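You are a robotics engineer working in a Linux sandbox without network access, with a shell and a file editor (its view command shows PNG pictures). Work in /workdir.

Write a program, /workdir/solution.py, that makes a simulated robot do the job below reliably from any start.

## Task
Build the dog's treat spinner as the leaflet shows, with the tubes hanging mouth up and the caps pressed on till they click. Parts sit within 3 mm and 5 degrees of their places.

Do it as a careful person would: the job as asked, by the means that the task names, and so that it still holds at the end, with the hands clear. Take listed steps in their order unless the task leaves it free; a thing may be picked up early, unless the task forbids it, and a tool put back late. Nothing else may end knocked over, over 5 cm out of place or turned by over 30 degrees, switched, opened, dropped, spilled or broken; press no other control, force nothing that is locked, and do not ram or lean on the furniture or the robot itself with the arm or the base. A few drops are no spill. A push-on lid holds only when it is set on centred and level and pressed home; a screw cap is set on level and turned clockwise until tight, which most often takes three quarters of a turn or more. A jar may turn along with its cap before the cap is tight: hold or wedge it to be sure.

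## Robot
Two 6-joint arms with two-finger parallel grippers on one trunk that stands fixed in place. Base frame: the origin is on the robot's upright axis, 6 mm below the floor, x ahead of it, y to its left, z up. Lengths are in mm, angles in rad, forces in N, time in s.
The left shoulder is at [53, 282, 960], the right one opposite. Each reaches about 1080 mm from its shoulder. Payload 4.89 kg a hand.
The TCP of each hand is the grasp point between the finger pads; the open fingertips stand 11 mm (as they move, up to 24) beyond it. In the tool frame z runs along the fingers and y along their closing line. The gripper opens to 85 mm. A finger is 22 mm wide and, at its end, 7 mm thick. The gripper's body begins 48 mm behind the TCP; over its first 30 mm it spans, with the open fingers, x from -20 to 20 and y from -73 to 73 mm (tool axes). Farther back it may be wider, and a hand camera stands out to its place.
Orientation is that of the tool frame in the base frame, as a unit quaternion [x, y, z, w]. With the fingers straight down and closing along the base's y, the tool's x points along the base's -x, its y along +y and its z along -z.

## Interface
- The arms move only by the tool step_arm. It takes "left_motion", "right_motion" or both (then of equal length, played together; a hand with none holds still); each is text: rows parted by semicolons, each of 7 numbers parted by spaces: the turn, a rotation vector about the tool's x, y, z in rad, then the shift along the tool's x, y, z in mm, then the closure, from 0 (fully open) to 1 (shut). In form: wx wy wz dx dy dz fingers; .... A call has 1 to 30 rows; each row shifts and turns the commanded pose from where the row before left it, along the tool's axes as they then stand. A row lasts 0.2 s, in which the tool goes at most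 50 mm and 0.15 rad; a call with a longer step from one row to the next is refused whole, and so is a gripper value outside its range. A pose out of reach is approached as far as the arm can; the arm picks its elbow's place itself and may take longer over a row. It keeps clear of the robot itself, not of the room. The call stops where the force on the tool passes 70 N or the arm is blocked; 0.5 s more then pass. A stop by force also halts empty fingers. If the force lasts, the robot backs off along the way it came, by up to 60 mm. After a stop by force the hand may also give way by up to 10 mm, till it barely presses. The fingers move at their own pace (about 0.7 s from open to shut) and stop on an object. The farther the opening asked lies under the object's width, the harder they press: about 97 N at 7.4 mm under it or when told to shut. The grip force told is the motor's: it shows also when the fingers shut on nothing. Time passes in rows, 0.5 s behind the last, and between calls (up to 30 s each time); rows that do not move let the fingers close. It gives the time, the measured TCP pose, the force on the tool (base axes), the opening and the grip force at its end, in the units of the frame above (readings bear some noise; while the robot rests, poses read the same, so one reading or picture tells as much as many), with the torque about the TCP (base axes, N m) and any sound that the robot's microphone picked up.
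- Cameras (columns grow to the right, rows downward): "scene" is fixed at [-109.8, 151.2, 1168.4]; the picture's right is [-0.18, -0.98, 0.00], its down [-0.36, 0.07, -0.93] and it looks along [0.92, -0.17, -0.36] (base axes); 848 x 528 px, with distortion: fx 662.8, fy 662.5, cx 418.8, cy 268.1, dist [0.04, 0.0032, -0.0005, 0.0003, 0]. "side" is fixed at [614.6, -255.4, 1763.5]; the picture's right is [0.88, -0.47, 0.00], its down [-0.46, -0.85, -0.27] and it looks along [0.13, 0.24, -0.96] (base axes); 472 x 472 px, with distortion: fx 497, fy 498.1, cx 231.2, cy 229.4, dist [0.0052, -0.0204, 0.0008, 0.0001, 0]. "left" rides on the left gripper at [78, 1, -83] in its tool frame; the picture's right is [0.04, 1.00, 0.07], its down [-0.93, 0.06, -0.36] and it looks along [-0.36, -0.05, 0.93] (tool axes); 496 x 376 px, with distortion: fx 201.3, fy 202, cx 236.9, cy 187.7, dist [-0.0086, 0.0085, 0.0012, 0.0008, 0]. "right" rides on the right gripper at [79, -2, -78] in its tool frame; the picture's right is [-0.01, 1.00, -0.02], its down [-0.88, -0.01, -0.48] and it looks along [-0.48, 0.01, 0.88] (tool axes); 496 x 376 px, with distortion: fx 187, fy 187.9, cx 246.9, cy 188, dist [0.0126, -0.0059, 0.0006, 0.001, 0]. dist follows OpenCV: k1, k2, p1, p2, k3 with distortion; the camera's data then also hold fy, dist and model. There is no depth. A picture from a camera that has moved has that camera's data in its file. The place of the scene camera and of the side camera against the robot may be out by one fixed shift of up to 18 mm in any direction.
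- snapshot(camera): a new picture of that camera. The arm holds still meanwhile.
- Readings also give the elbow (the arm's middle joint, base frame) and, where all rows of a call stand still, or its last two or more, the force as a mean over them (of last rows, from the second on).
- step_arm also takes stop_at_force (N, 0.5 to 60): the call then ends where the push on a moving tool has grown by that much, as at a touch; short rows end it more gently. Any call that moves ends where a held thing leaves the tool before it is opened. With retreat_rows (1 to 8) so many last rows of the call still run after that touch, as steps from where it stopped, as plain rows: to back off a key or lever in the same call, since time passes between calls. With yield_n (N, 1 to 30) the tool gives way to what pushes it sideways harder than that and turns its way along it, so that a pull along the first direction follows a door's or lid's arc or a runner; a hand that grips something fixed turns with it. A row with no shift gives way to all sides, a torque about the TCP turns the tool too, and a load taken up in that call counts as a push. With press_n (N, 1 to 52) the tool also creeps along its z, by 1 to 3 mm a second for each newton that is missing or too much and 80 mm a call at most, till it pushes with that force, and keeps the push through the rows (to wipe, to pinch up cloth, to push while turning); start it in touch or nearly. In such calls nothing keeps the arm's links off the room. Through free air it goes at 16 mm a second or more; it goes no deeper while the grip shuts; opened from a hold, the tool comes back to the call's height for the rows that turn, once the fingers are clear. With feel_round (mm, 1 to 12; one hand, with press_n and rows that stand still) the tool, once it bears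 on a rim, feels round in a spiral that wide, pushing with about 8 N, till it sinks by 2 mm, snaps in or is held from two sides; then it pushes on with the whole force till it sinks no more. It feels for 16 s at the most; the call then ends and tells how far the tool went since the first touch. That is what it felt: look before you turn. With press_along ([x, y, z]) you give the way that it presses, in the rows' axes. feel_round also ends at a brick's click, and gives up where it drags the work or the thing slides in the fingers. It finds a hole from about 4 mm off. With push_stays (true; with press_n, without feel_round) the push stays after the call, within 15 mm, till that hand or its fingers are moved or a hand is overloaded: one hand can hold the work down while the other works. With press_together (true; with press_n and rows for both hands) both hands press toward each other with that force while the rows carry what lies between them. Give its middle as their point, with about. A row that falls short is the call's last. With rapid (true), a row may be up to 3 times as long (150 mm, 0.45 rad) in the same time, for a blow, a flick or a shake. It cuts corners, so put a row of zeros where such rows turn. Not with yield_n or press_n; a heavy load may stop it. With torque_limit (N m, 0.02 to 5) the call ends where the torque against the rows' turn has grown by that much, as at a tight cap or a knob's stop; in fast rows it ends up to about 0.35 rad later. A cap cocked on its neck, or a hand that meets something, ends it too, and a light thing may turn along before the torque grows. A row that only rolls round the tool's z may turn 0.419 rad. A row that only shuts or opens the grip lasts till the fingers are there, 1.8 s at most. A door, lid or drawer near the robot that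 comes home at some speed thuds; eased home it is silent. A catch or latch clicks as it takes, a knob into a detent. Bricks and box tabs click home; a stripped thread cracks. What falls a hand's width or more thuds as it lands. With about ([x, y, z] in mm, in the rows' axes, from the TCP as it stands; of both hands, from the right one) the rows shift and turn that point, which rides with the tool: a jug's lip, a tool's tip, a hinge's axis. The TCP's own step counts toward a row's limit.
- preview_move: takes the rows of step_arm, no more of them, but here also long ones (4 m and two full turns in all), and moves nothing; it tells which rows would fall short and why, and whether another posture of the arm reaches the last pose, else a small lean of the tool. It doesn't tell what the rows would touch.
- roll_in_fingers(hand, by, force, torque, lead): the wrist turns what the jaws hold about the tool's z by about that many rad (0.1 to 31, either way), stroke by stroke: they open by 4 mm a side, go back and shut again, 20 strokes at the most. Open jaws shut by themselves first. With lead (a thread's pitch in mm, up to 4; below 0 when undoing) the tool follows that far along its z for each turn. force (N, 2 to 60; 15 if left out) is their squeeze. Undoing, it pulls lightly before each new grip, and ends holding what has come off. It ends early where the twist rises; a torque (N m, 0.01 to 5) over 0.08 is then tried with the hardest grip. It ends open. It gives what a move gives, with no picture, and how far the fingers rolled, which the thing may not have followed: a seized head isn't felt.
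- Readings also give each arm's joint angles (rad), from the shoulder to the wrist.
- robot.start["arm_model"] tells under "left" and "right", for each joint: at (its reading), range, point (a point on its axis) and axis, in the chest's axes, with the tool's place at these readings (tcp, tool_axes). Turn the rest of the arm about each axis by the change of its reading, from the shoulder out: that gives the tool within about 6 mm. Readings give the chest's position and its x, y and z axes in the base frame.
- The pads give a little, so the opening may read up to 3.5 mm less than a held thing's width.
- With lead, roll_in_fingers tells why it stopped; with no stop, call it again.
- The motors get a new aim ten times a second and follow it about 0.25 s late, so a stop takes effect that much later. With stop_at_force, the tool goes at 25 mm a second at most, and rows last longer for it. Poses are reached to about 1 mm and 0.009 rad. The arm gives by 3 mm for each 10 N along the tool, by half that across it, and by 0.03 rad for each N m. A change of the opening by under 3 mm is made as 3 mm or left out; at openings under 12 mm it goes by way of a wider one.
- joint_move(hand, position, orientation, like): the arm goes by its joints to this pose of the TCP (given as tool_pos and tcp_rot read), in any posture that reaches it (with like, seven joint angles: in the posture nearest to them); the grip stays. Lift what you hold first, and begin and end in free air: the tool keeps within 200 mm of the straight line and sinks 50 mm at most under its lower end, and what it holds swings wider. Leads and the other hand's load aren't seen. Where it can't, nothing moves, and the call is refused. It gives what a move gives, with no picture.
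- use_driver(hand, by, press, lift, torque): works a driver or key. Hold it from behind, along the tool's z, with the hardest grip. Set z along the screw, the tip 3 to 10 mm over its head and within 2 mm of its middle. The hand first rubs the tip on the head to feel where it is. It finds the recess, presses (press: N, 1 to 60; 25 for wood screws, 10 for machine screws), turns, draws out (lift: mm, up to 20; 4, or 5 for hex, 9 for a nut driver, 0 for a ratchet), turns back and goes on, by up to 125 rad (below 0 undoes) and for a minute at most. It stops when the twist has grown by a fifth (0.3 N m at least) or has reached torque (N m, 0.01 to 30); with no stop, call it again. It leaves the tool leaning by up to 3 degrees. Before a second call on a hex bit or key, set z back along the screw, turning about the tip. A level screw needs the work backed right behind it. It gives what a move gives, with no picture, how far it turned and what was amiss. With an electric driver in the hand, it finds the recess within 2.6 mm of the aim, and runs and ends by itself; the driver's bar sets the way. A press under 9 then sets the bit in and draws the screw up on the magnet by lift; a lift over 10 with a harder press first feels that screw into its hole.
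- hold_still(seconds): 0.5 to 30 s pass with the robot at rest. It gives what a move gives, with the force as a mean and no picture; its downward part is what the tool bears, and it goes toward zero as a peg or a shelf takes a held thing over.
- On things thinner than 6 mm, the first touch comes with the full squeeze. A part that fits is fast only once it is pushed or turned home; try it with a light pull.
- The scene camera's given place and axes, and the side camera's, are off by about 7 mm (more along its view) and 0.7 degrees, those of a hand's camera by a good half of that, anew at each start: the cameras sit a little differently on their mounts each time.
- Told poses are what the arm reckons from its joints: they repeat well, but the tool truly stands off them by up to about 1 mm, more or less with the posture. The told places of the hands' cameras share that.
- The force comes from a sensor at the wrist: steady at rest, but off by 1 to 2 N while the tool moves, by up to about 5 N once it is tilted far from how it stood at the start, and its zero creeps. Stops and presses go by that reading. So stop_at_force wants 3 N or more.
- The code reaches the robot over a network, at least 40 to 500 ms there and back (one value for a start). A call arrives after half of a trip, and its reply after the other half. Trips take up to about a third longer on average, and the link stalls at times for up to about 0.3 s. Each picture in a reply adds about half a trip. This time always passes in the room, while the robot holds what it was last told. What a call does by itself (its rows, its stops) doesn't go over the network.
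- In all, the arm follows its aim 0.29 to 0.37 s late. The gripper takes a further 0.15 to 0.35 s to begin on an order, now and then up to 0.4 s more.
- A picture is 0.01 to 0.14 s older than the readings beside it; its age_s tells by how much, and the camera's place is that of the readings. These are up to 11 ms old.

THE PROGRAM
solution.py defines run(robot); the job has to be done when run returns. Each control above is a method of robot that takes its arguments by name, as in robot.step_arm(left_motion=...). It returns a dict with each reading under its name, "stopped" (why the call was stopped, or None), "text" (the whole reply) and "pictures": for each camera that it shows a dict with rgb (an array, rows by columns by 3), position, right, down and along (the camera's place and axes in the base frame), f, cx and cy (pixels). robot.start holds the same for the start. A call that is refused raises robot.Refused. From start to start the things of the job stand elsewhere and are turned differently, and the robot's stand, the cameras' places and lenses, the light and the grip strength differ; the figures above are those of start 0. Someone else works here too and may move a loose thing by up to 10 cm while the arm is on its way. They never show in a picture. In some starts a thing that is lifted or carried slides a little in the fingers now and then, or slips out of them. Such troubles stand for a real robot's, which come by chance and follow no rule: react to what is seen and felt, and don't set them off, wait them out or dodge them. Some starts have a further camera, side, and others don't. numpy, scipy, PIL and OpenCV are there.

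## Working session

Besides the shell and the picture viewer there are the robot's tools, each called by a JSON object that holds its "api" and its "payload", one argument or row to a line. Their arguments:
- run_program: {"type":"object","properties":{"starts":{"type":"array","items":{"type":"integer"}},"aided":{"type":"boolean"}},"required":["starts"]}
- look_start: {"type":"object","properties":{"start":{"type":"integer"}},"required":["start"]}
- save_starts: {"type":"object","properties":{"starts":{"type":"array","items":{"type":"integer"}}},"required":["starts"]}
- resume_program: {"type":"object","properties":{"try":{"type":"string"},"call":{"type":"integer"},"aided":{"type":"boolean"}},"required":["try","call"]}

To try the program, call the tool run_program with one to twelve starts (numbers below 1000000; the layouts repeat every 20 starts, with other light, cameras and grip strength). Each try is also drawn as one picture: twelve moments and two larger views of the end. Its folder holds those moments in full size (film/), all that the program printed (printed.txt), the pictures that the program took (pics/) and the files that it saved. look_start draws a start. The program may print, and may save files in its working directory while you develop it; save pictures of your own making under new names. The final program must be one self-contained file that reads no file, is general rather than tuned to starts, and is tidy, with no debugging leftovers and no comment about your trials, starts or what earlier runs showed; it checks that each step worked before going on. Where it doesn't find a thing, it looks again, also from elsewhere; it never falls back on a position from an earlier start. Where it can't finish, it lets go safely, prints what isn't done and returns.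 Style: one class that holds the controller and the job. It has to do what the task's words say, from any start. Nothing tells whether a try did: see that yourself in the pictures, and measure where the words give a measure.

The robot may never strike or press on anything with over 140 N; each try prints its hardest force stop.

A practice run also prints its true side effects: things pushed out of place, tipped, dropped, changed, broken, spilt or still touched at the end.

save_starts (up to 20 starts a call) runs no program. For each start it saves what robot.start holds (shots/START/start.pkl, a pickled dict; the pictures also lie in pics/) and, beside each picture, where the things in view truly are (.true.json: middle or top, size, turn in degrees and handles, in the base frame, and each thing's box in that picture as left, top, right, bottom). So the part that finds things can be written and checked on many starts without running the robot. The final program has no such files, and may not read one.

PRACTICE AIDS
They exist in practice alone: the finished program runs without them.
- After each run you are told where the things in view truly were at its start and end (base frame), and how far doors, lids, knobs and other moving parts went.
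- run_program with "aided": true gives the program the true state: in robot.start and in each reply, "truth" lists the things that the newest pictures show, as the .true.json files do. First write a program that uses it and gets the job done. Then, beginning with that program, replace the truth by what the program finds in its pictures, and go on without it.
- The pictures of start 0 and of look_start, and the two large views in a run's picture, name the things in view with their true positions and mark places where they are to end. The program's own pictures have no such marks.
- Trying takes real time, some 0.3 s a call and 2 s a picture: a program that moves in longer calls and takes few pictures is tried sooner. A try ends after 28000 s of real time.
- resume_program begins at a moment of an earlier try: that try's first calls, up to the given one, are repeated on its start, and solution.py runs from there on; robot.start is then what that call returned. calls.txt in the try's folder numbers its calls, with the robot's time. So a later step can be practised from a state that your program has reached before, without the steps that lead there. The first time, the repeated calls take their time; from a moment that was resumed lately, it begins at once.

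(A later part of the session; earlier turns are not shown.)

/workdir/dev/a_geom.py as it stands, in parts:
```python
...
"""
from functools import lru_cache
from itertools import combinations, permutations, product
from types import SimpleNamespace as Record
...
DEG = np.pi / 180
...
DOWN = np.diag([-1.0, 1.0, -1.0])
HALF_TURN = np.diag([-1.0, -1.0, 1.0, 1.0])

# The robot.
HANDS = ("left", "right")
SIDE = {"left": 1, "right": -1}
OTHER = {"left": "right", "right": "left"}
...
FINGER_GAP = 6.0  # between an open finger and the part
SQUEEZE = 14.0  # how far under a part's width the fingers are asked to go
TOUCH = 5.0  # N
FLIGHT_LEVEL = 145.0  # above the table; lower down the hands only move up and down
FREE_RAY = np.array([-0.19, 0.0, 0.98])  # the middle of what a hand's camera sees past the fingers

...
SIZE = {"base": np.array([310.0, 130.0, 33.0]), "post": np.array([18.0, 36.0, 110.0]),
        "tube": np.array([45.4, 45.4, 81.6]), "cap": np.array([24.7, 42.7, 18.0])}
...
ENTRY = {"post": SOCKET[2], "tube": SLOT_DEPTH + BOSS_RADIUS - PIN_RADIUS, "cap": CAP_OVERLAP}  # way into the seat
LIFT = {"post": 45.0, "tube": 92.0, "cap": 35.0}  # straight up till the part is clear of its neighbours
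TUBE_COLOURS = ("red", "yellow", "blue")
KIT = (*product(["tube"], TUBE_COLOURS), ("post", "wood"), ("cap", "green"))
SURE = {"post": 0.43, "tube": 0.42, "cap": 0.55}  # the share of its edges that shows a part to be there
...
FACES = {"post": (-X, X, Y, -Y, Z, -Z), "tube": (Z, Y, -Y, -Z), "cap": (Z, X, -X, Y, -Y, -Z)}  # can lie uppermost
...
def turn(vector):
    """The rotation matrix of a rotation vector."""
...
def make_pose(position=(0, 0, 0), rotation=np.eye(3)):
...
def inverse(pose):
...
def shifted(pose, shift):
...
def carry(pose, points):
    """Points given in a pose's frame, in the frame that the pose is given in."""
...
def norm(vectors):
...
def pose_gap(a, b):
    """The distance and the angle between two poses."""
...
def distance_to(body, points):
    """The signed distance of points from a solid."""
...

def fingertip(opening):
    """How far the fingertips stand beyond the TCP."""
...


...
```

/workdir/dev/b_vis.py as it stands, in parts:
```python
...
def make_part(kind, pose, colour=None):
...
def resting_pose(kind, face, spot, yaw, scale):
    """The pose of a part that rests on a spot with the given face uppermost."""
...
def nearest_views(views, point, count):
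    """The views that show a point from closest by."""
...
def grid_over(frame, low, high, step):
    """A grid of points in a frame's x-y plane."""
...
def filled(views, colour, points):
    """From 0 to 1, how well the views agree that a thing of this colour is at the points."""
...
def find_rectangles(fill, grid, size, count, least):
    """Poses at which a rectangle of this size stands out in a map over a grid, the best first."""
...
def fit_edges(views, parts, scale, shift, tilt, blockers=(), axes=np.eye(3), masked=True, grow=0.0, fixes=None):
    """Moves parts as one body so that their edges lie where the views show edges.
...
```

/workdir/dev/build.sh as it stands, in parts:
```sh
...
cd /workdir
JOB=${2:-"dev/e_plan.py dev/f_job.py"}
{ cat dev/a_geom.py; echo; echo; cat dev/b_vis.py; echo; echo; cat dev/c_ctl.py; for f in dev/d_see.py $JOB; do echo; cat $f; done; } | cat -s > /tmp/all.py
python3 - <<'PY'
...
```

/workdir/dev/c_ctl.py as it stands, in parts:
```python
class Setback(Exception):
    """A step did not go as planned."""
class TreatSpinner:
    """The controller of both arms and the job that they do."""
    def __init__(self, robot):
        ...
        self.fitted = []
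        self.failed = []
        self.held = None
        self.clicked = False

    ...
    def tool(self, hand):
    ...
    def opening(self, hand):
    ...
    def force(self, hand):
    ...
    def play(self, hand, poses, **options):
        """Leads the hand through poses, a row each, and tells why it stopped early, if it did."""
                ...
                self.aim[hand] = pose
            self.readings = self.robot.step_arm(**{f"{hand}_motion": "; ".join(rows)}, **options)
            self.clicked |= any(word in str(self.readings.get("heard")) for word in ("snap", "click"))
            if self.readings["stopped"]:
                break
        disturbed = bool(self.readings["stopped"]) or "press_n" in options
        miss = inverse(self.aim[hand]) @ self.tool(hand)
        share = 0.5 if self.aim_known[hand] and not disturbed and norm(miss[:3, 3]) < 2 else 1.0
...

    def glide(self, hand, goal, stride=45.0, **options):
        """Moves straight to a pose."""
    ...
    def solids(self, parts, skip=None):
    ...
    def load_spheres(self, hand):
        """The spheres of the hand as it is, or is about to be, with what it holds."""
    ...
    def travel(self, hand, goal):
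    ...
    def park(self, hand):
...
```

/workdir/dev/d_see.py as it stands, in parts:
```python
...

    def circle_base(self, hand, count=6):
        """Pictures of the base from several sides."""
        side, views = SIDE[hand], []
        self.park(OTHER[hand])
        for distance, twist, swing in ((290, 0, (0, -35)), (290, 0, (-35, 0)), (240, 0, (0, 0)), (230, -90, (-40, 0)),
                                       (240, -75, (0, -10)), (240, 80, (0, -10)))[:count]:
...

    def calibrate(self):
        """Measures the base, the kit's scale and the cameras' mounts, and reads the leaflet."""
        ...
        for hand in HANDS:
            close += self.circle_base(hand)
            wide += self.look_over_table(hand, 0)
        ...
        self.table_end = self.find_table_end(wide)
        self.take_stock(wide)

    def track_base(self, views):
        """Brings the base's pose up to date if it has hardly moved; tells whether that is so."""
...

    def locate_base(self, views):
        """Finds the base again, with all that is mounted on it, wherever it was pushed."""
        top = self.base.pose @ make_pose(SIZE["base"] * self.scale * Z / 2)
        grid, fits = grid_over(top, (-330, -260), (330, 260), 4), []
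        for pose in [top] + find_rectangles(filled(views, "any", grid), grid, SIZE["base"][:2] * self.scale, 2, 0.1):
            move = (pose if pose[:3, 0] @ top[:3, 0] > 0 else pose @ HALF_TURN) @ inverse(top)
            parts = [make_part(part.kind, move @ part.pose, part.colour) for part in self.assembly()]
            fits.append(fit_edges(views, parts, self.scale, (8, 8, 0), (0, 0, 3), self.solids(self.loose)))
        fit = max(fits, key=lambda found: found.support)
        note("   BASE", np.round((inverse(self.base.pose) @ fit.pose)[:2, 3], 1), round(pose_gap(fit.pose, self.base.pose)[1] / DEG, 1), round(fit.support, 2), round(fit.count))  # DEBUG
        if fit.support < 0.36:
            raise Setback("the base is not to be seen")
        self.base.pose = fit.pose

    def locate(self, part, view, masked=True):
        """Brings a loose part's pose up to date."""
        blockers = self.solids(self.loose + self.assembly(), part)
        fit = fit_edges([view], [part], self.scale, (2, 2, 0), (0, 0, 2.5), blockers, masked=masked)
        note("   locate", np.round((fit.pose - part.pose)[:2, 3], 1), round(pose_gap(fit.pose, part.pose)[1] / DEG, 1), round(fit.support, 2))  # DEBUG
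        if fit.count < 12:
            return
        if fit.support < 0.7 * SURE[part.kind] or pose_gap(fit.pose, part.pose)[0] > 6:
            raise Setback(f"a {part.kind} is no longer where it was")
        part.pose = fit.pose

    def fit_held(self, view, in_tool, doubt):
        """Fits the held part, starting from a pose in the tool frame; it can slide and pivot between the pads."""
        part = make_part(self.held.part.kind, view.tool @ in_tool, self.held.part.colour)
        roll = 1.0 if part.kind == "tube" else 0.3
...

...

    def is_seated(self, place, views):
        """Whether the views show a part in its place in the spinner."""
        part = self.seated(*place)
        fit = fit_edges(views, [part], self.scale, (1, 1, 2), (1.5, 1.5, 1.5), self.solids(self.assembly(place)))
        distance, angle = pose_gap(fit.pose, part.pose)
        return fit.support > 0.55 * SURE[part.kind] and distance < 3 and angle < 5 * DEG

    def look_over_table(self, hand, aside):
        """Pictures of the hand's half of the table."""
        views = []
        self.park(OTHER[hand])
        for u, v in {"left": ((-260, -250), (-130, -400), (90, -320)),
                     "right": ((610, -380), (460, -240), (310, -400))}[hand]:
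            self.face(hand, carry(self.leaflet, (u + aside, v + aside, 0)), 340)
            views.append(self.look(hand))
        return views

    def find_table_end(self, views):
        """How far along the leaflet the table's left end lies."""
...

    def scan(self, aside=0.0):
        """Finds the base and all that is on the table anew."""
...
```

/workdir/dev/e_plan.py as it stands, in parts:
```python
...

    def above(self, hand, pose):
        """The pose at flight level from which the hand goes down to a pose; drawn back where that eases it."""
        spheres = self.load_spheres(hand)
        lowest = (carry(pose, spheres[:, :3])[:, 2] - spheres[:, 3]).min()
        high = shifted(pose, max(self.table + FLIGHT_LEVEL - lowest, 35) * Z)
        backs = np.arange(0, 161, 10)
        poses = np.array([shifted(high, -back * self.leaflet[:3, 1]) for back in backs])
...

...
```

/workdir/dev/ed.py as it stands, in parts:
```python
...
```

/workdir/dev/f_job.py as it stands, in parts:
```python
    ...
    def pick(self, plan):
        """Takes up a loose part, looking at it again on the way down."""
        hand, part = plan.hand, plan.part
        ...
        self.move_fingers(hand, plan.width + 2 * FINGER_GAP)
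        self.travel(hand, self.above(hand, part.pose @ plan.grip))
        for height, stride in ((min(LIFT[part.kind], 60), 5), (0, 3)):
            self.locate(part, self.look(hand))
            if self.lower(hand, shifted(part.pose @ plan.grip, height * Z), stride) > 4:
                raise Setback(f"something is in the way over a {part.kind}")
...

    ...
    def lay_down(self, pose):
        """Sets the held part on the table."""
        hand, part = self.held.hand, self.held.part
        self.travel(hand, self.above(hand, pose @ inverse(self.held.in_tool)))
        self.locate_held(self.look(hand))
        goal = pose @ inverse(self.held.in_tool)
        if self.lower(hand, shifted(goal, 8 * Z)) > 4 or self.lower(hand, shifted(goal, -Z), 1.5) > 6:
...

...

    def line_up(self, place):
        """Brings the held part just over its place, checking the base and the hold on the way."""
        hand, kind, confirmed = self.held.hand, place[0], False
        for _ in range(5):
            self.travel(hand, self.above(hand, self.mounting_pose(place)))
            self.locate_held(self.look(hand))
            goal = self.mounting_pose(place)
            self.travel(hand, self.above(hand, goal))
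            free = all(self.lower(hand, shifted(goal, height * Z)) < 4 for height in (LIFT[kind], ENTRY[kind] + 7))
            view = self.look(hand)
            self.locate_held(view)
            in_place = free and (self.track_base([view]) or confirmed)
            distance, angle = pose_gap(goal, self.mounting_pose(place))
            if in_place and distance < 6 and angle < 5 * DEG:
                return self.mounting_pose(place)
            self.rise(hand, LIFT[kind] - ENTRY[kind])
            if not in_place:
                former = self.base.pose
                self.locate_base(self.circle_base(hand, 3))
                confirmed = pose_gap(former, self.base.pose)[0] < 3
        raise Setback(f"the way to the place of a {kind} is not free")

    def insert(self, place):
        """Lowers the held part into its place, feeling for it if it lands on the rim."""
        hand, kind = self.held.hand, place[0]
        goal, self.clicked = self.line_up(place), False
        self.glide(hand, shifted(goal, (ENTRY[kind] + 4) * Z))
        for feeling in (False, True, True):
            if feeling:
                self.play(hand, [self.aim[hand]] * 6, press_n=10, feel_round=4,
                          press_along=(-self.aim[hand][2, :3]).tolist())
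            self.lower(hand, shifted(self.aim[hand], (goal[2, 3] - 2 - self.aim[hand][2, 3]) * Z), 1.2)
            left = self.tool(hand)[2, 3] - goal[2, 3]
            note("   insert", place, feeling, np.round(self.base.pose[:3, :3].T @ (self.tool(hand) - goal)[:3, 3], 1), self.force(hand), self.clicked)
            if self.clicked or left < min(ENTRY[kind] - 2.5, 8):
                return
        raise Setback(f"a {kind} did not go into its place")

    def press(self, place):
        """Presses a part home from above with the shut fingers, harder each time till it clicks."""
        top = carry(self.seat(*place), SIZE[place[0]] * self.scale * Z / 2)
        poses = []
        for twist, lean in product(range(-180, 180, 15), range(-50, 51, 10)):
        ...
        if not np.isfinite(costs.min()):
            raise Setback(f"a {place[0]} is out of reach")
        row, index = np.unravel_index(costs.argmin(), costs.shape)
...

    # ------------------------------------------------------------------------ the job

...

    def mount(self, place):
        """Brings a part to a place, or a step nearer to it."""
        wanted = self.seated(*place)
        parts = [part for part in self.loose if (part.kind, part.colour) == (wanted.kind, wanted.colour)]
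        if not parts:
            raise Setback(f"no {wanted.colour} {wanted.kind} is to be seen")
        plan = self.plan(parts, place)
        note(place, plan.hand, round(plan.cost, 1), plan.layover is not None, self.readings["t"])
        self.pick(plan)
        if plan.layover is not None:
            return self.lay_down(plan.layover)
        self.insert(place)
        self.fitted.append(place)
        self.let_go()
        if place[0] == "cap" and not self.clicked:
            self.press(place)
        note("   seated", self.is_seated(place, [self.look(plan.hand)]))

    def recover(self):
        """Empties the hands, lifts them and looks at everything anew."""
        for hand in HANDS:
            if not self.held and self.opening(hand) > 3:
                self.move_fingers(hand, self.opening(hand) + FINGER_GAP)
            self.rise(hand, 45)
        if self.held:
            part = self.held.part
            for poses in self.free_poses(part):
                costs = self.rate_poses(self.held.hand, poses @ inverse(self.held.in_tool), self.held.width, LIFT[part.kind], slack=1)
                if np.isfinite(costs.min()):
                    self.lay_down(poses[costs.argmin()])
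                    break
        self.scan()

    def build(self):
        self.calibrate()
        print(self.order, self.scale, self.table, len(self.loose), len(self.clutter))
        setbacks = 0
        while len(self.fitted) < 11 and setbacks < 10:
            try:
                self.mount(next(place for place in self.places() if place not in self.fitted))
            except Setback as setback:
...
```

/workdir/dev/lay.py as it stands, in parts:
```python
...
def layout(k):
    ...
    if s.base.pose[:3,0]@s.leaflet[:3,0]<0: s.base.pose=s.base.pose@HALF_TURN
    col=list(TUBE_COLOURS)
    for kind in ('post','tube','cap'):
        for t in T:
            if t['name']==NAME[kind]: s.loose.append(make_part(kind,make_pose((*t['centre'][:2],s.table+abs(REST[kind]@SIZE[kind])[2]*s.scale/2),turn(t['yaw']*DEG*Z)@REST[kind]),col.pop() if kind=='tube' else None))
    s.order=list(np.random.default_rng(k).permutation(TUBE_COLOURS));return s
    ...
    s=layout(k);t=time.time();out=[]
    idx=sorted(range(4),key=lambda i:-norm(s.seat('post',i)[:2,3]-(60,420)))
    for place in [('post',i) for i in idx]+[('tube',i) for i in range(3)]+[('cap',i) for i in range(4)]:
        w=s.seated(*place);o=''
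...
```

```bash
cd /workdir/dev && export OMP_NUM_THREADS=1; (timeout 550 python3 t13.py 0 f > /tmp/a.txt 2>&1 & timeout 550 python3 t12.py > /tmp/b.txt 2>&1; wait); cat /tmp/a.txt /tmp/b.txt
```

```text
3 tube yellow [44 v0.36 -> 1.1mm 75deg 0.59 n403] [51 v0.27 @340,-100,16 -> 1.1mm 75deg 0.59 n403] [44 v0.14 -> 1.1mm 75deg 0.59 n403] [24 v0.05 -> 1.1mm 75deg 0.59 n403] 16
3 tube red [11 v0.39 -> 0.6mm 0deg 0.61 n271] [860 v0.10 @-375,-375,30 -> 877.6mm 68deg 0.27 n68] [86 v0.07 @515,-340,9 -> 100.1mm 141deg 0.25 n211] [57 v0.06 @530,-405,9 -> 0.7mm 22deg 0.61 n272] 12
3 tube blue [18 v0.51 -> 0.5mm 0deg 0.68 n400] [278 v0.11 @695,-260,30 -> 279.7mm 148deg 0.16 n208] [251 v0.08 @660,-215,23 -> 259.7mm 136deg 0.16 n221] 12
3 cap green [4 v0.70 -> 1.1mm 3deg 0.82 n128] [559 v0.28 @555,-220,23 -> 572.3mm 114deg 0.44 n198] [561 v0.14 @565,-275,23 -> 551.9mm 99deg 0.56 n205] 7
3 cap green [2 v0.55 -> 0.1mm 1deg 0.84 n177] [521 v0.28 @555,-220,23 -> 532.6mm 115deg 0.44 n198] [509 v0.14 @565,-275,23 -> 500.7mm 93deg 0.56 n205] 7
3 post wood [47 v0.47 -> 45.4mm 83deg 0.27 n257] [487 v0.44 @-400,-230,23 -> 514.3mm 117deg 0.30 n258] [249 v0.43 @330,-190,30 -> 253.0mm 114deg 0.28 n263] [105 v0.37 @25,-125,100 -> 135.6mm 106deg 0.40 n288] 10
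3 post wood [157 v0.66 @330,-100,16 -> 118.9mm 120deg 0.27 n297] [643 v0.44 @-400,-230,23 -> 670.3mm 117deg 0.30 n258] [96 v0.44 @325,-190,30 -> 113.9mm 91deg 0.27 n285] [40 v0.38 -> 0.2mm 0deg 0.67 n240] 9
007_start1 -384 r0.75/1/1 y0.66/1/0 b0.69/1/0 w0.85/0/1 w0.82/0/1 w0.82/0/1 w0.75/0/1 g0.87/1/1 g0.84/1/1 g0.82/1/1 g0.78/1/1 7
007_start10 -378 r0.74/1/1 y0.67/1/1 b0.73/1/1 w0.83/0/1 w0.73/0/1 w0.73/0/1 w0.62/0/1 g0.85/1/1 g0.84/1/1 g0.82/1/1 g0.78/1/1 7
007_start14 -346 r0.76/1/1 y0.62/1/0 b0.75/1/1 w0.81/0/1 w0.80/0/1 w0.79/0/1 w0.78/0/0 g0.86/1/1 g0.83/1/1 g0.83/1/1 g0.81/1/0 7
007_start3 -350 r0.53/1/1 y0.64/1/1 b0.67/1/1 w0.86/0/1 w0.85/0/1 w0.83/0/1 w0.81/0/1 g0.86/1/1 g0.79/1/1 g0.78/1/1 g0.77/1/1 7
007_start7 -390 r0.69/1/1 y0.66/1/2 b0.72/1/1 w0.79/0/1 w0.78/0/1 w0.65/0/2 w0.64/0/3 g0.82/1/1 g0.81/1/1 g0.78/1/1 g0.77/1/1 7
008_start6 -388 r0.71/1/1 y0.67/1/0 b0.72/1/0 w0.77/0/1 w0.72/0/2 w0.61/0/2 w0.50/0/2 g0.81/1/1 g0.80/1/1 g0.77/1/1 g0.77/1/1 8
011_start18 -378 r0.60/1/1 y0.58/1/1 b0.63/1/1 w0.75/0/1 w0.75/0/0 w0.73/0/1 w0.71/0/1 g0.78/1/0 g0.77/1/1 g0.73/1/0 g0.71/1/1 7
011_start0 -378 r0.61/1/1 y0.59/1/1 b0.63/1/1 w0.84/0/1 w0.82/0/1 w0.78/0/1 w0.75/0/1 g0.87/1/1 g0.84/1/1 g0.82/1/1 g0.78/1/1 9
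011_start3 -354 r0.60/1/1 b0.66/1/1 g0.84/1/1 g0.83/1/0 g0.80/1/1 g0.78/1/0 6
Traceback (most recent call last):
  File "/workdir/dev/t12.py", line 17, in <module>
    p=s.plan(P,('tube',0));print(p.hand,p.cost,p.layover,time.time()-t)
  File "/workdir/dev/core.py", line 1254, in plan
    best = min((self.plan_from(part, taking + mounting) for part, taking, mounting in ratings),
ValueError: min() iterable argument is empty
```

```bash
cd /workdir/dev && cat > /tmp/e2.py <<'EOF'
import sys; sys.path.insert(0,'/workdir/dev')
from ed import *
cut('d_see.py','    def circle_base(','    def calibrate(','''    def circle(self, hand, target, count):
        """Pictures of a spot from several sides."""
        side, views = SIDE[hand], []
        self.park(OTHER[hand])
        for distance, twist, swing in ((290, 0, (0, -35)), (290, 0, (-35, 0)), (240, 0, (0, 0)), (230, -90, (-40, 0)),
                                       (240, -75, (0, -10)), (240, 80, (0, -10)))[:count]:
            self.face(hand, target + 16 * Z, distance, side * twist * DEG,
                      DEG * np.array([side * swing[0], swing[1], 0]))
            views.append(self.look(hand))
        return views

''')
sub('d_see.py','close += self.circle_base(hand)','close += self.circle(hand, self.base.pose[:3, 3], 6)')
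sub('d_see.py','''        self.take_stock(wide)
''','''        self.take_stock(wide)
        self.first_clutter = self.clutter
''')
cut('d_see.py','    def locate_base(','    def fit_held(','''    def locate_base(self, views):
        """Finds the base again, with all that is mounted on it, wherever it was pushed; tells whether it did."""
        top = self.base.pose @ make_pose(SIZE["base"] * self.scale * Z / 2)
        grid, fits = grid_over(top, (-330, -260), (330, 260), 4), []
        for pose in [top] + find_rectangles(filled(views, "any", grid), grid, SIZE["base"][:2] * self.scale, 3, 0.1):
            move = (pose if pose[:3, 0] @ top[:3, 0] > 0 else pose @ HALF_TURN) @ inverse(top)
            parts = [make_part(part.kind, move @ part.pose, part.colour) for part in self.assembly()]
            fits.append(fit_edges(views, parts, self.scale, (8, 8, 0), (0, 0, 3), self.solids(self.loose)))
        fit = max(fits, key=lambda found: found.support)
        note("   BASE", np.round((inverse(self.base.pose) @ fit.pose)[:2, 3], 1), round(pose_gap(fit.pose, self.base.pose)[1] / DEG, 1), round(fit.support, 2), round(fit.count))
        if fit.support > 0.36:
            self.base.pose = fit.pose
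        return self.base.pose is fit.pose

    def locate(self, part, view, masked=True):
        """Brings a loose part's pose up to date; tells whether it lies the way round that was thought."""
        blockers = self.solids(self.loose + self.assembly(), part)
        fit, flipped = (fit_edges([view], [make_part(part.kind, pose, part.colour)], self.scale, (2, 2, 0),
                                  (0, 0, 2.5), blockers, masked=masked) for pose in (part.pose, part.pose @ FLIP))
        note("   locate", np.round((fit.pose - part.pose)[:2, 3], 1), round(pose_gap(fit.pose, part.pose)[1] / DEG, 1), round(fit.support, 2), round(fit.count), "flip", round(flipped.evidence - fit.evidence, 1))
        if fit.count < 12:
            return True
        if max(fit.support, flipped.support) < 0.7 * SURE[part.kind] or pose_gap(fit.pose, part.pose)[0] > 6:
            raise Setback(f"a {part.kind} is no longer where it was")
        part.pose = flipped.pose if masked and flipped.evidence > fit.evidence + 8 else fit.pose
        return part.pose is fit.pose

''')
cut('d_see.py','    def is_seated(','    def look_over_table(','''    def is_seated(self, place, views):
        """Whether a part is in its place in the spinner, as far as the views tell."""
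        part = self.seated(*place)
        fit = fit_edges(views, [part], self.scale, (1, 1, 2), (1.5, 1.5, 1.5), self.solids(self.assembly(place)))
        distance, angle = pose_gap(fit.pose, part.pose)
        note("   seated", place, np.round((inverse(part.pose) @ fit.pose)[:3, 3], 1), round(angle / DEG, 1), round(fit.support, 2), round(fit.count))
        return fit.count < 20 or (fit.support > 0.55 * SURE[part.kind] and distance < 3 and angle < 5 * DEG)

    def inspect(self):
        """Looks at the spinner from several sides, and strikes off the parts that are not in their places."""
        views = self.circle(nearer_hand(self.base.pose[:3, 3]), self.base.pose[:3, 3] + 30 * Z, 4)
        if not self.locate_base(views):
            raise Setback("the base is not to be seen")
        self.fitted = [place for place in self.fitted if self.is_seated(place, views)]
        self.clicked_home &= set(self.fitted)
        return views

''')
cut('d_see.py','    def scan(',None,'''    def search(self, views, kind, colour):
        """Takes a close look at the spots where a missing part may be; tells whether it was found."""
        seats = {place: self.seat(*place) for place in self.places()
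                 if place not in self.fitted and self.seated(*place).colour == colour}
        for spot in self.find_spots(views, kind, colour):
            close = self.circle(nearer_hand(spot), spot, 3)
            fit = self.find_fallen(close + nearest_views(views, spot, 1), kind, colour, spot)
            note("   fallen", fit.pose[:3, 3].round(), fit.pose[2, :3].round(2), round(fit.support, 2), round(fit.count))
            if fit.support > SURE[kind] + 0.06 and fit.count > 60:
                home = [place for place, seat in seats.items()
                        if pose_gap(fit.pose, seat)[0] < 3 and fit.pose[2, 2] > np.cos(5 * DEG)]
                self.fitted += home
                self.loose += [] if home else [make_part(kind, fit.pose, colour)]
                return True
        return False

    def scan(self, aside):
        """Finds the spinner and all that is on the table anew."""
        views = [view for hand in HANDS for view in self.look_over_table(hand, aside)]
        self.loose = []
        self.locate_base(nearest_views(views, self.base.pose[:3, 3], 3) or views)
        close = self.inspect()
        self.take_stock(views)
        for kind, colour in KIT:
            while self.missing(kind, colour) and self.search(views + close, kind, colour):
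                self.clutter = self.find_clutter(views)
''')
sub('a_geom.py','HALF_TURN = np.diag([-1.0, -1.0, 1.0, 1.0])\n','HALF_TURN = np.diag([-1.0, -1.0, 1.0, 1.0])\nFLIP = np.diag([1.0, -1.0, -1.0, 1.0])\n')
sub('a_geom.py','def fingertip(opening):','''def nearer_hand(point):
    return "left" if point[1] > 0 else "right"


def fingertip(opening):''')
sub('c_ctl.py','        self.failed = []\n','        self.clicked_home = set()\n        self.failed = []\n')

# job
sub('f_job.py','''        """Takes up a loose part, looking at it again on the way down."""''','''        """Takes up a loose part, unless a closer look on the way down shows it to lie the other way round."""''')
sub('f_job.py','''        self.travel(hand, self.above(hand, part.pose @ plan.grip))
        for height, stride in ((min(LIFT[part.kind], 60), 5), (0, 3)):
            self.locate(part, self.look(hand))
''','''        self.trying = part.pose @ plan.grip
        self.travel(hand, self.above(hand, part.pose @ plan.grip))
        for height, stride in ((min(LIFT[part.kind], 60), 5), (0, 3)):
            if not self.locate(part, self.look(hand)):
                return self.rise(hand, 35)
''')
sub('c_ctl.py','        self.failed = []\n','        self.trying = None\n        self.failed = []\n')
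sub('f_job.py','''        hand, part = self.held.hand, self.held.part
        self.travel(hand, self.above(hand, pose @ inverse(self.held.in_tool)))
''','''        hand, part = self.held.hand, self.held.part
        self.trying = pose @ inverse(self.held.in_tool)
        self.travel(hand, self.above(hand, self.trying))
''')
cut('f_job.py','    def line_up(','    def press(','''    def line_up(self, place):
        """Brings the held part just over its place, checking the base and the hold on the way."""
        hand, kind, confirmed = self.held.hand, place[0], False
        for _ in range(5):
            self.trying = self.mounting_pose(place)
            self.travel(hand, self.above(hand, self.trying))
            self.locate_held(self.look(hand))
            goal = self.mounting_pose(place)
            self.travel(hand, self.above(hand, goal))
            free = all(self.lower(hand, shifted(goal, height * Z)) < 4 for height in (LIFT[kind], ENTRY[kind] + 7))
            view = self.look(hand)
            self.locate_held(view)
            in_place = free and (self.track_base([view]) or confirmed)
            distance, angle = pose_gap(goal, self.mounting_pose(place))
            if in_place and distance < 6 and angle < 5 * DEG:
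                return self.mounting_pose(place)
            self.rise(hand, LIFT[kind] - ENTRY[kind])
            if not in_place:
                former = self.base.pose
                if not self.locate_base(self.circle(hand, former[:3, 3], 3)):
                    raise Setback("the base is not to be seen")
                confirmed = pose_gap(former, self.base.pose)[0] < 3
        raise Setback(f"the way to the place of a {kind} is not free")

    def insert(self, place):
        """Lowers the held part into its place, feeling for it if it lands on the rim."""
        hand, kind = self.held.hand, place[0]
        for _ in range(2):
            goal, self.clicked = self.line_up(place), False
            self.glide(hand, shifted(goal, (ENTRY[kind] + 4) * Z))
            for feeling in (False, True):
                if feeling:
                    self.play(hand, [self.aim[hand]] * 6, press_n=10, feel_round=4,
                              press_along=(-self.aim[hand][2, :3]).tolist())
                self.lower(hand, shifted(self.aim[hand], (goal[2, 3] - 2 - self.aim[hand][2, 3]) * Z), 1.2)
                left = self.tool(hand)[2, 3] - goal[2, 3]
                note("   insert", place, feeling, np.round(self.base.pose[:3, :3].T @ (self.tool(hand) - goal)[:3, 3], 1), self.force(hand), self.clicked)
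                if self.clicked or left < min(ENTRY[kind] - 2.5, 8):
                    return
            self.rise(hand, LIFT[kind])
        raise Setback(f"a {kind} did not go into its place")

''')
cut('f_job.py','        self.park(OTHER[hand])\n        self.move_fingers(hand, 0)','    # ------------------------------------------------------------------------ the job','''        self.trying, self.clicked = poses[index], False
        self.park(OTHER[hand])
        self.move_fingers(hand, 0)
        self.travel(hand, self.above(hand, poses[index]))
        for height in (40, 12):
            seen = self.track_base([self.look(hand)])
            if self.lower(hand, shifted(self.base.pose @ on_base, height * Z)) > 4:
                raise Setback("something is in the way over a cap")
        if not seen and not self.track_base([self.look(hand)]):
            raise Setback("the cap to be pressed is not where it was")
        goal = self.base.pose @ on_base
        for push in (30, 56):
            if not self.clicked:
                self.glide(hand, shifted(goal, -(3 + 0.35 * push) * Z), 1.0, stop_at_force=push)
                note("   press", push, self.clicked, self.readings["stopped"], np.round((self.tool(hand) - goal)[:3, 3], 1))
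                self.glide(hand, shifted(goal, 10 * Z), 6)
        self.rise(hand, 20)
        if not self.clicked:
            raise Setback("a cap did not click")

''')
sub('f_job.py','"""Presses a part home from above','"""Presses a cap home from above')
sub('f_job.py','SIZE[place[0]] * self.scale * Z / 2)\n        poses = []','SIZE["cap"] * self.scale * Z / 2)\n        poses = []')
sub('f_job.py','raise Setback(f"a {place[0]} is out of reach")','raise Setback("a cap is out of reach")')
cut('f_job.py','    def mount(',None,'''    def mount(self, place):
        """Brings a part to a place, or a step nearer to it. A part that has fallen on the spinner comes first."""
        wanted, spinner = self.seated(*place), self.solids(self.assembly())
        parts = [part for part in self.loose if (part.kind, part.colour) == (wanted.kind, wanted.colour)]
        if not parts:
            raise Setback(f"no {wanted.colour} {wanted.kind} is to be seen")
        fallen = [part for part in parts if min(distance_to(body, part.pose[:3, 3]) for body in spinner) < 25]
        plan = self.plan(fallen or parts, place)
        note(place, plan.hand, round(plan.cost, 1), plan.layover is not None, self.readings["t"])
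        self.pick(plan)
        if self.held and plan.layover is not None:
            self.lay_down(plan.layover)
        elif self.held:
            self.insert(place)
            self.fitted.append(place)
            if self.clicked:
                self.clicked_home.add(place)
            self.let_go()
            if not self.is_seated(place, [self.look(plan.hand)]):
                raise Setback(f"a {wanted.kind} does not seem to sit right")

    def put_aside(self):
        """Lays the held part on a free spot of the table."""
        held = self.held
        self.locate_held(self.look(held.hand))
        for poses in self.free_poses(held.part, FACES[held.part.kind][:-1]):
            costs = self.rate_poses(held.hand, poses @ inverse(held.in_tool), held.width, LIFT[held.part.kind], slack=1)
            if np.isfinite(costs.min()):
                return self.lay_down(poses[np.argmin(costs + np.arange(len(costs)) // 18)])
        raise Setback(f"there is no free spot for a {held.part.kind}")

    def free_hands(self):
        """Lifts the hands out of the work and empties them."""
        for hand in HANDS:
            holding = self.held and self.held.hand == hand
            if not holding and self.readings[f"{hand}_grip_force"] > 5:
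                self.move_fingers(hand, self.opening(hand) + FINGER_GAP)
            depth = self.table + FLIGHT_LEVEL - self.lowest_point(hand, self.aim[hand])
            if depth > 5:
                self.rise(hand, min(depth, 90))
        if self.held:
            self.put_aside()

    def undone(self):
        """The places that are empty or whose cap has not clicked."""
        return [place for place in self.places()
                if place not in (self.clicked_home if place[0] == "cap" else self.fitted)]

    def work(self, setbacks):
        """Goes on with the job from whatever state it is in, till it is done and checked."""
        if self.order is None:
            self.calibrate()
        else:
            self.free_hands()
            self.scan(aside=(0, 30, -30)[setbacks % 3])
        while self.undone():
            place = self.undone()[0]
            if place in self.fitted:
                self.press(place)
                self.clicked_home.add(place)
            else:
                self.mount(place)
            self.trying = None
            if not self.undone():
                self.inspect()
        for hand in HANDS:
            self.park(hand)

    def give_up(self):
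        """Lets go safely, takes the hands away and says what is left to do."""
        with suppress(Setback):
            self.free_hands()
        with suppress(Setback):
            if self.held:
                self.lower(self.held.hand, shifted(self.aim[self.held.hand], -400 * Z))
                self.let_go()
            for hand in HANDS:
                self.park(hand)
        print("Not done:", ", ".join(f"{kind} {index + 1}" for kind, index in self.undone()) or "the last check")

    def build(self):
        for setbacks in range(MOST_SETBACKS):
            try:
                self.work(setbacks)
                return print("The spinner is built.")
            except Setback as setback:
                print(f"Setback: {setback}.")
                note("SETBACK", setback, self.readings["t"])
                self.failed += [] if self.trying is None else [self.trying]
                self.trying = None
        if self.order is None:
            return print("Not done: no part is mounted.")
        self.give_up()


def run(robot):
    TreatSpinner(robot).build()
''')
sub('a_geom.py','from functools import lru_cache\n','from contextlib import suppress\nfrom functools import lru_cache\n')
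sub('a_geom.py','TOUCH = 5.0  # N\n','TOUCH = 5.0  # N\nMOST_SETBACKS = 14\n')
sub('e_plan.py','''        spheres = self.load_spheres(hand)
        lowest = (carry(pose, spheres[:, :3])[:, 2] - spheres[:, 3]).min()
        high = shifted(pose, max(self.table + FLIGHT_LEVEL - lowest, 35) * Z)
''','''        spheres = self.load_spheres(hand)
        high = shifted(pose, max(self.table + FLIGHT_LEVEL - self.lowest_point(hand, pose), 35) * Z)
''')
sub('e_plan.py','''    def above(self''','''    def lowest_point(self, hand, pose):
        spheres = self.load_spheres(hand)
        return (carry(pose, spheres[:, :3])[:, 2] - spheres[:, 3]).min()

    def above(self''')
sub('c_ctl.py','''            self.readings = self.robot.step_arm(**{f"{hand}_motion": "; ".join(rows)}, **options)
''','''            try:
                self.readings = self.robot.step_arm(**{f"{hand}_motion": "; ".join(rows)}, **options)
            except self.robot.Refused as refusal:
                self.aim[hand], self.aim_known[hand] = self.tool(hand), False
                raise Setback(f"a move was refused: {refusal}") from refusal
''')
sub('lay.py',"make_pose((*t['centre'][:2],s.table+abs(REST[kind]@SIZE[kind])[2]*s.scale/2),turn(t['yaw']*DEG*Z)@REST[kind])","resting_pose(kind,FACES[kind][0],np.array([*t['centre'][:2],s.table]),t['yaw']*DEG,s.scale)")
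sub('lay.py',"    col=list(TUBE_COLOURS)\n","    col=list(TUBE_COLOURS);s.table_end=-350 if k in(3,14) else -378\n")
sub('lay.py',"""    idx=sorted(range(4),key=lambda i:-norm(s.seat('post',i)[:2,3]-(60,420)))
    for place in [('post',i) for i in idx]+[('tube',i) for i in range(3)]+[('cap',i) for i in range(4)]:""","    for place in s.places():")
EOF
python3 /tmp/e2.py && sed -i 's/  # DEBUG//' d_see.py && ./build.sh dev && export OMP_NUM_THREADS=1; (timeout 550 python3 lay.py "range(0,20,2)" > /tmp/a.txt 2>&1 & timeout 550 python3 lay.py "range(1,20,2)" > /tmp/b.txt 2>&1; wait); cat /tmp/a.txt /tmp/b.txt
```

```text
1569 dev/core.py
0 r30:1.6 r0:2.8>r40:1.6 r30:2.5 r0:2.8>r40:1.6 r30:0.7 r10:0.2 r20:0.4 l0:0.5 l0:0.5 l0:0.5 r10:1.0 5s
2 l40:1.5 l30:2.1 l0:3.1>l40:1.5 l20:4.5>r50:2.4 r10:0.0 r10:0.0 r10:0.0 l0:0.6 r0:0.5 r0:0.5 l30:1.7 4s
4 l30:1.6 l30:1.6 l0:2.8>l40:1.6 l0:2.8>l40:1.6 r20:0.5 r20:0.4 r10:0.3 l0:0.5 l0:0.6 r0:0.8 r0:0.6 3s
6 l40:1.6 l40:1.6 l0:2.8>l40:1.6 l0:2.8>l40:1.6 r10:0.0 r10:0.0 r10:0.0 l0:0.5 l0:0.5 l0:0.5 r0:0.5 4s
8 l40:1.6 l40:1.6 l30:1.7 l0:2.8>l40:1.6 r10:0.1 l10:0.0 r10:0.1 l0:0.5 l0:0.5 l0:0.5 r0:0.6 3s
10 l40:1.6 l30:1.7 l30:2.5 l10:3.0>l40:1.6 r20:0.4 r10:0.1 r10:0.0 l0:0.5 l0:0.5 r0:0.6 r0:0.5 3s
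12 l30:1.6 l30:1.6 l30:2.4 l0:2.8>l40:1.6 r10:0.0 r10:0.1 r10:0.5 l0:0.5 r0:0.5 r0:0.5 r0:0.5 4s
14 l30:2.1 l30:1.9 l0:2.8>l40:1.5 l10:2.9>l40:1.5 l30:0.5 l30:0.9 r30:0.8 l20:0.9 l20:1.2 l30:1.9 r30:1.8 3s
16 l40:1.6 l40:1.6 l0:2.8>l40:1.6 l10:3.0>l40:1.6 l30:0.4 r20:0.2 r10:0.1 l0:0.5 l0:0.5 r0:0.7 r0:0.5 3s
18 l40:1.5 l30:1.6 l0:2.7>l40:1.5 l0:2.9>l40:1.5 r20:1.7 r10:0.1 r10:0.0 l0:0.5 l0:0.5 r0:0.5 r0:0.5 4s
1 l30:1.6 l30:2.2 l30:2.0 l30:2.2 r20:0.5 r10:0.0 r10:0.0 l0:0.5 l0:0.5 r0:0.5 l0:0.5 2s
3 l30:2.3 l30:2.6 l10:3.4>l40:2.0 l10:3.7>l40:2.2 r20:2.0>l30:0.7 l30:0.8 r30:0.7 l20:1.6 l30:1.9 r30:2.0 r20:1.3 3s
5 l40:1.6 l30:1.6 l0:2.8>l40:1.6 l0:2.8>l40:1.6 l40:1.0 r30:1.0 r30:0.7 l0:0.5 l0:0.7 l20:0.9 l30:1.4 3s
7 l0:2.8>r40:1.6 l0:2.9>r40:1.7 l10:3.4>l30:2.0 l10:3.7>l50:2.3 r20:0.4 r20:0.2 r10:0.0 r20:1.4 r20:0.9 r0:0.6 r0:0.5 7s
9 l30:1.6 l30:1.6 l0:2.8>l40:1.6 l0:2.9>l40:1.7 r10:0.0 r10:0.2 r10:0.0 l0:0.5 r0:0.5 r0:0.5 r0:0.5 4s
11 l40:1.5 l30:1.6 l30:2.4 l0:2.7>l40:1.5 r20:0.5 r10:0.2 r10:0.0 l0:0.5 l0:0.6 r0:0.6 r0:0.5 3s
13 l40:1.6 l30:1.6 l30:2.1 l30:2.4 l10:0.2 r10:0.1 l10:0.0 l0:0.5 l0:0.5 l0:0.5 l0:0.5 2s
15 l40:1.6 l30:1.7 l30:2.6 l0:2.8>l40:1.6 r10:0.1 l10:0.0 r10:0.0 l0:0.5 l0:0.5 l0:0.5 r0:2.4>r0:0.5 4s
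17 l30:1.6 l0:2.7>l40:1.5 l30:2.3 l10:2.9>l40:1.5 r10:0.2 r10:0.0 r10:0.1 l0:0.5 l0:0.5 l0:0.5 r0:0.5 5s
19 l40:1.5 l30:2.1 l30:2.2 l30:2.3 l10:0.0 r10:0.1 r10:0.0 l0:0.5 l0:0.5 r0:0.5 r10:2.2>r0:0.5 2s
```

```bash
cd /workdir/dev && cat > /tmp/e3.py <<'EOF'
import sys; sys.path.insert(0,'/workdir/dev')
from ed import *
cut('f_job.py','        while self.undone():','    def give_up(','''        for _ in range(MOST_STEPS):
            if not self.undone():
                self.inspect()
            if not self.undone():
                return self.withdraw()
            place = self.undone()[0]
            if place in self.fitted:
                self.press(place)
                self.clicked_home.add(place)
            else:
                self.mount(place)
            self.trying = None
        raise Setback("the work does not get on")

    def withdraw(self):
        """Takes both hands away from the table, as far as there is room."""
        for hand in HANDS:
            with suppress(Setback):
                self.park(hand)

''')
sub('f_job.py','''            for hand in HANDS:
                self.park(hand)
        print("Not done:"''','''        self.withdraw()
        print("Not done:"''')
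sub('a_geom.py','MOST_SETBACKS = 14\n','MOST_STEPS, MOST_SETBACKS = 32, 14\n')
EOF
python3 /tmp/e3.py && ./build.sh dev
```

```text
1575 dev/core.py
```

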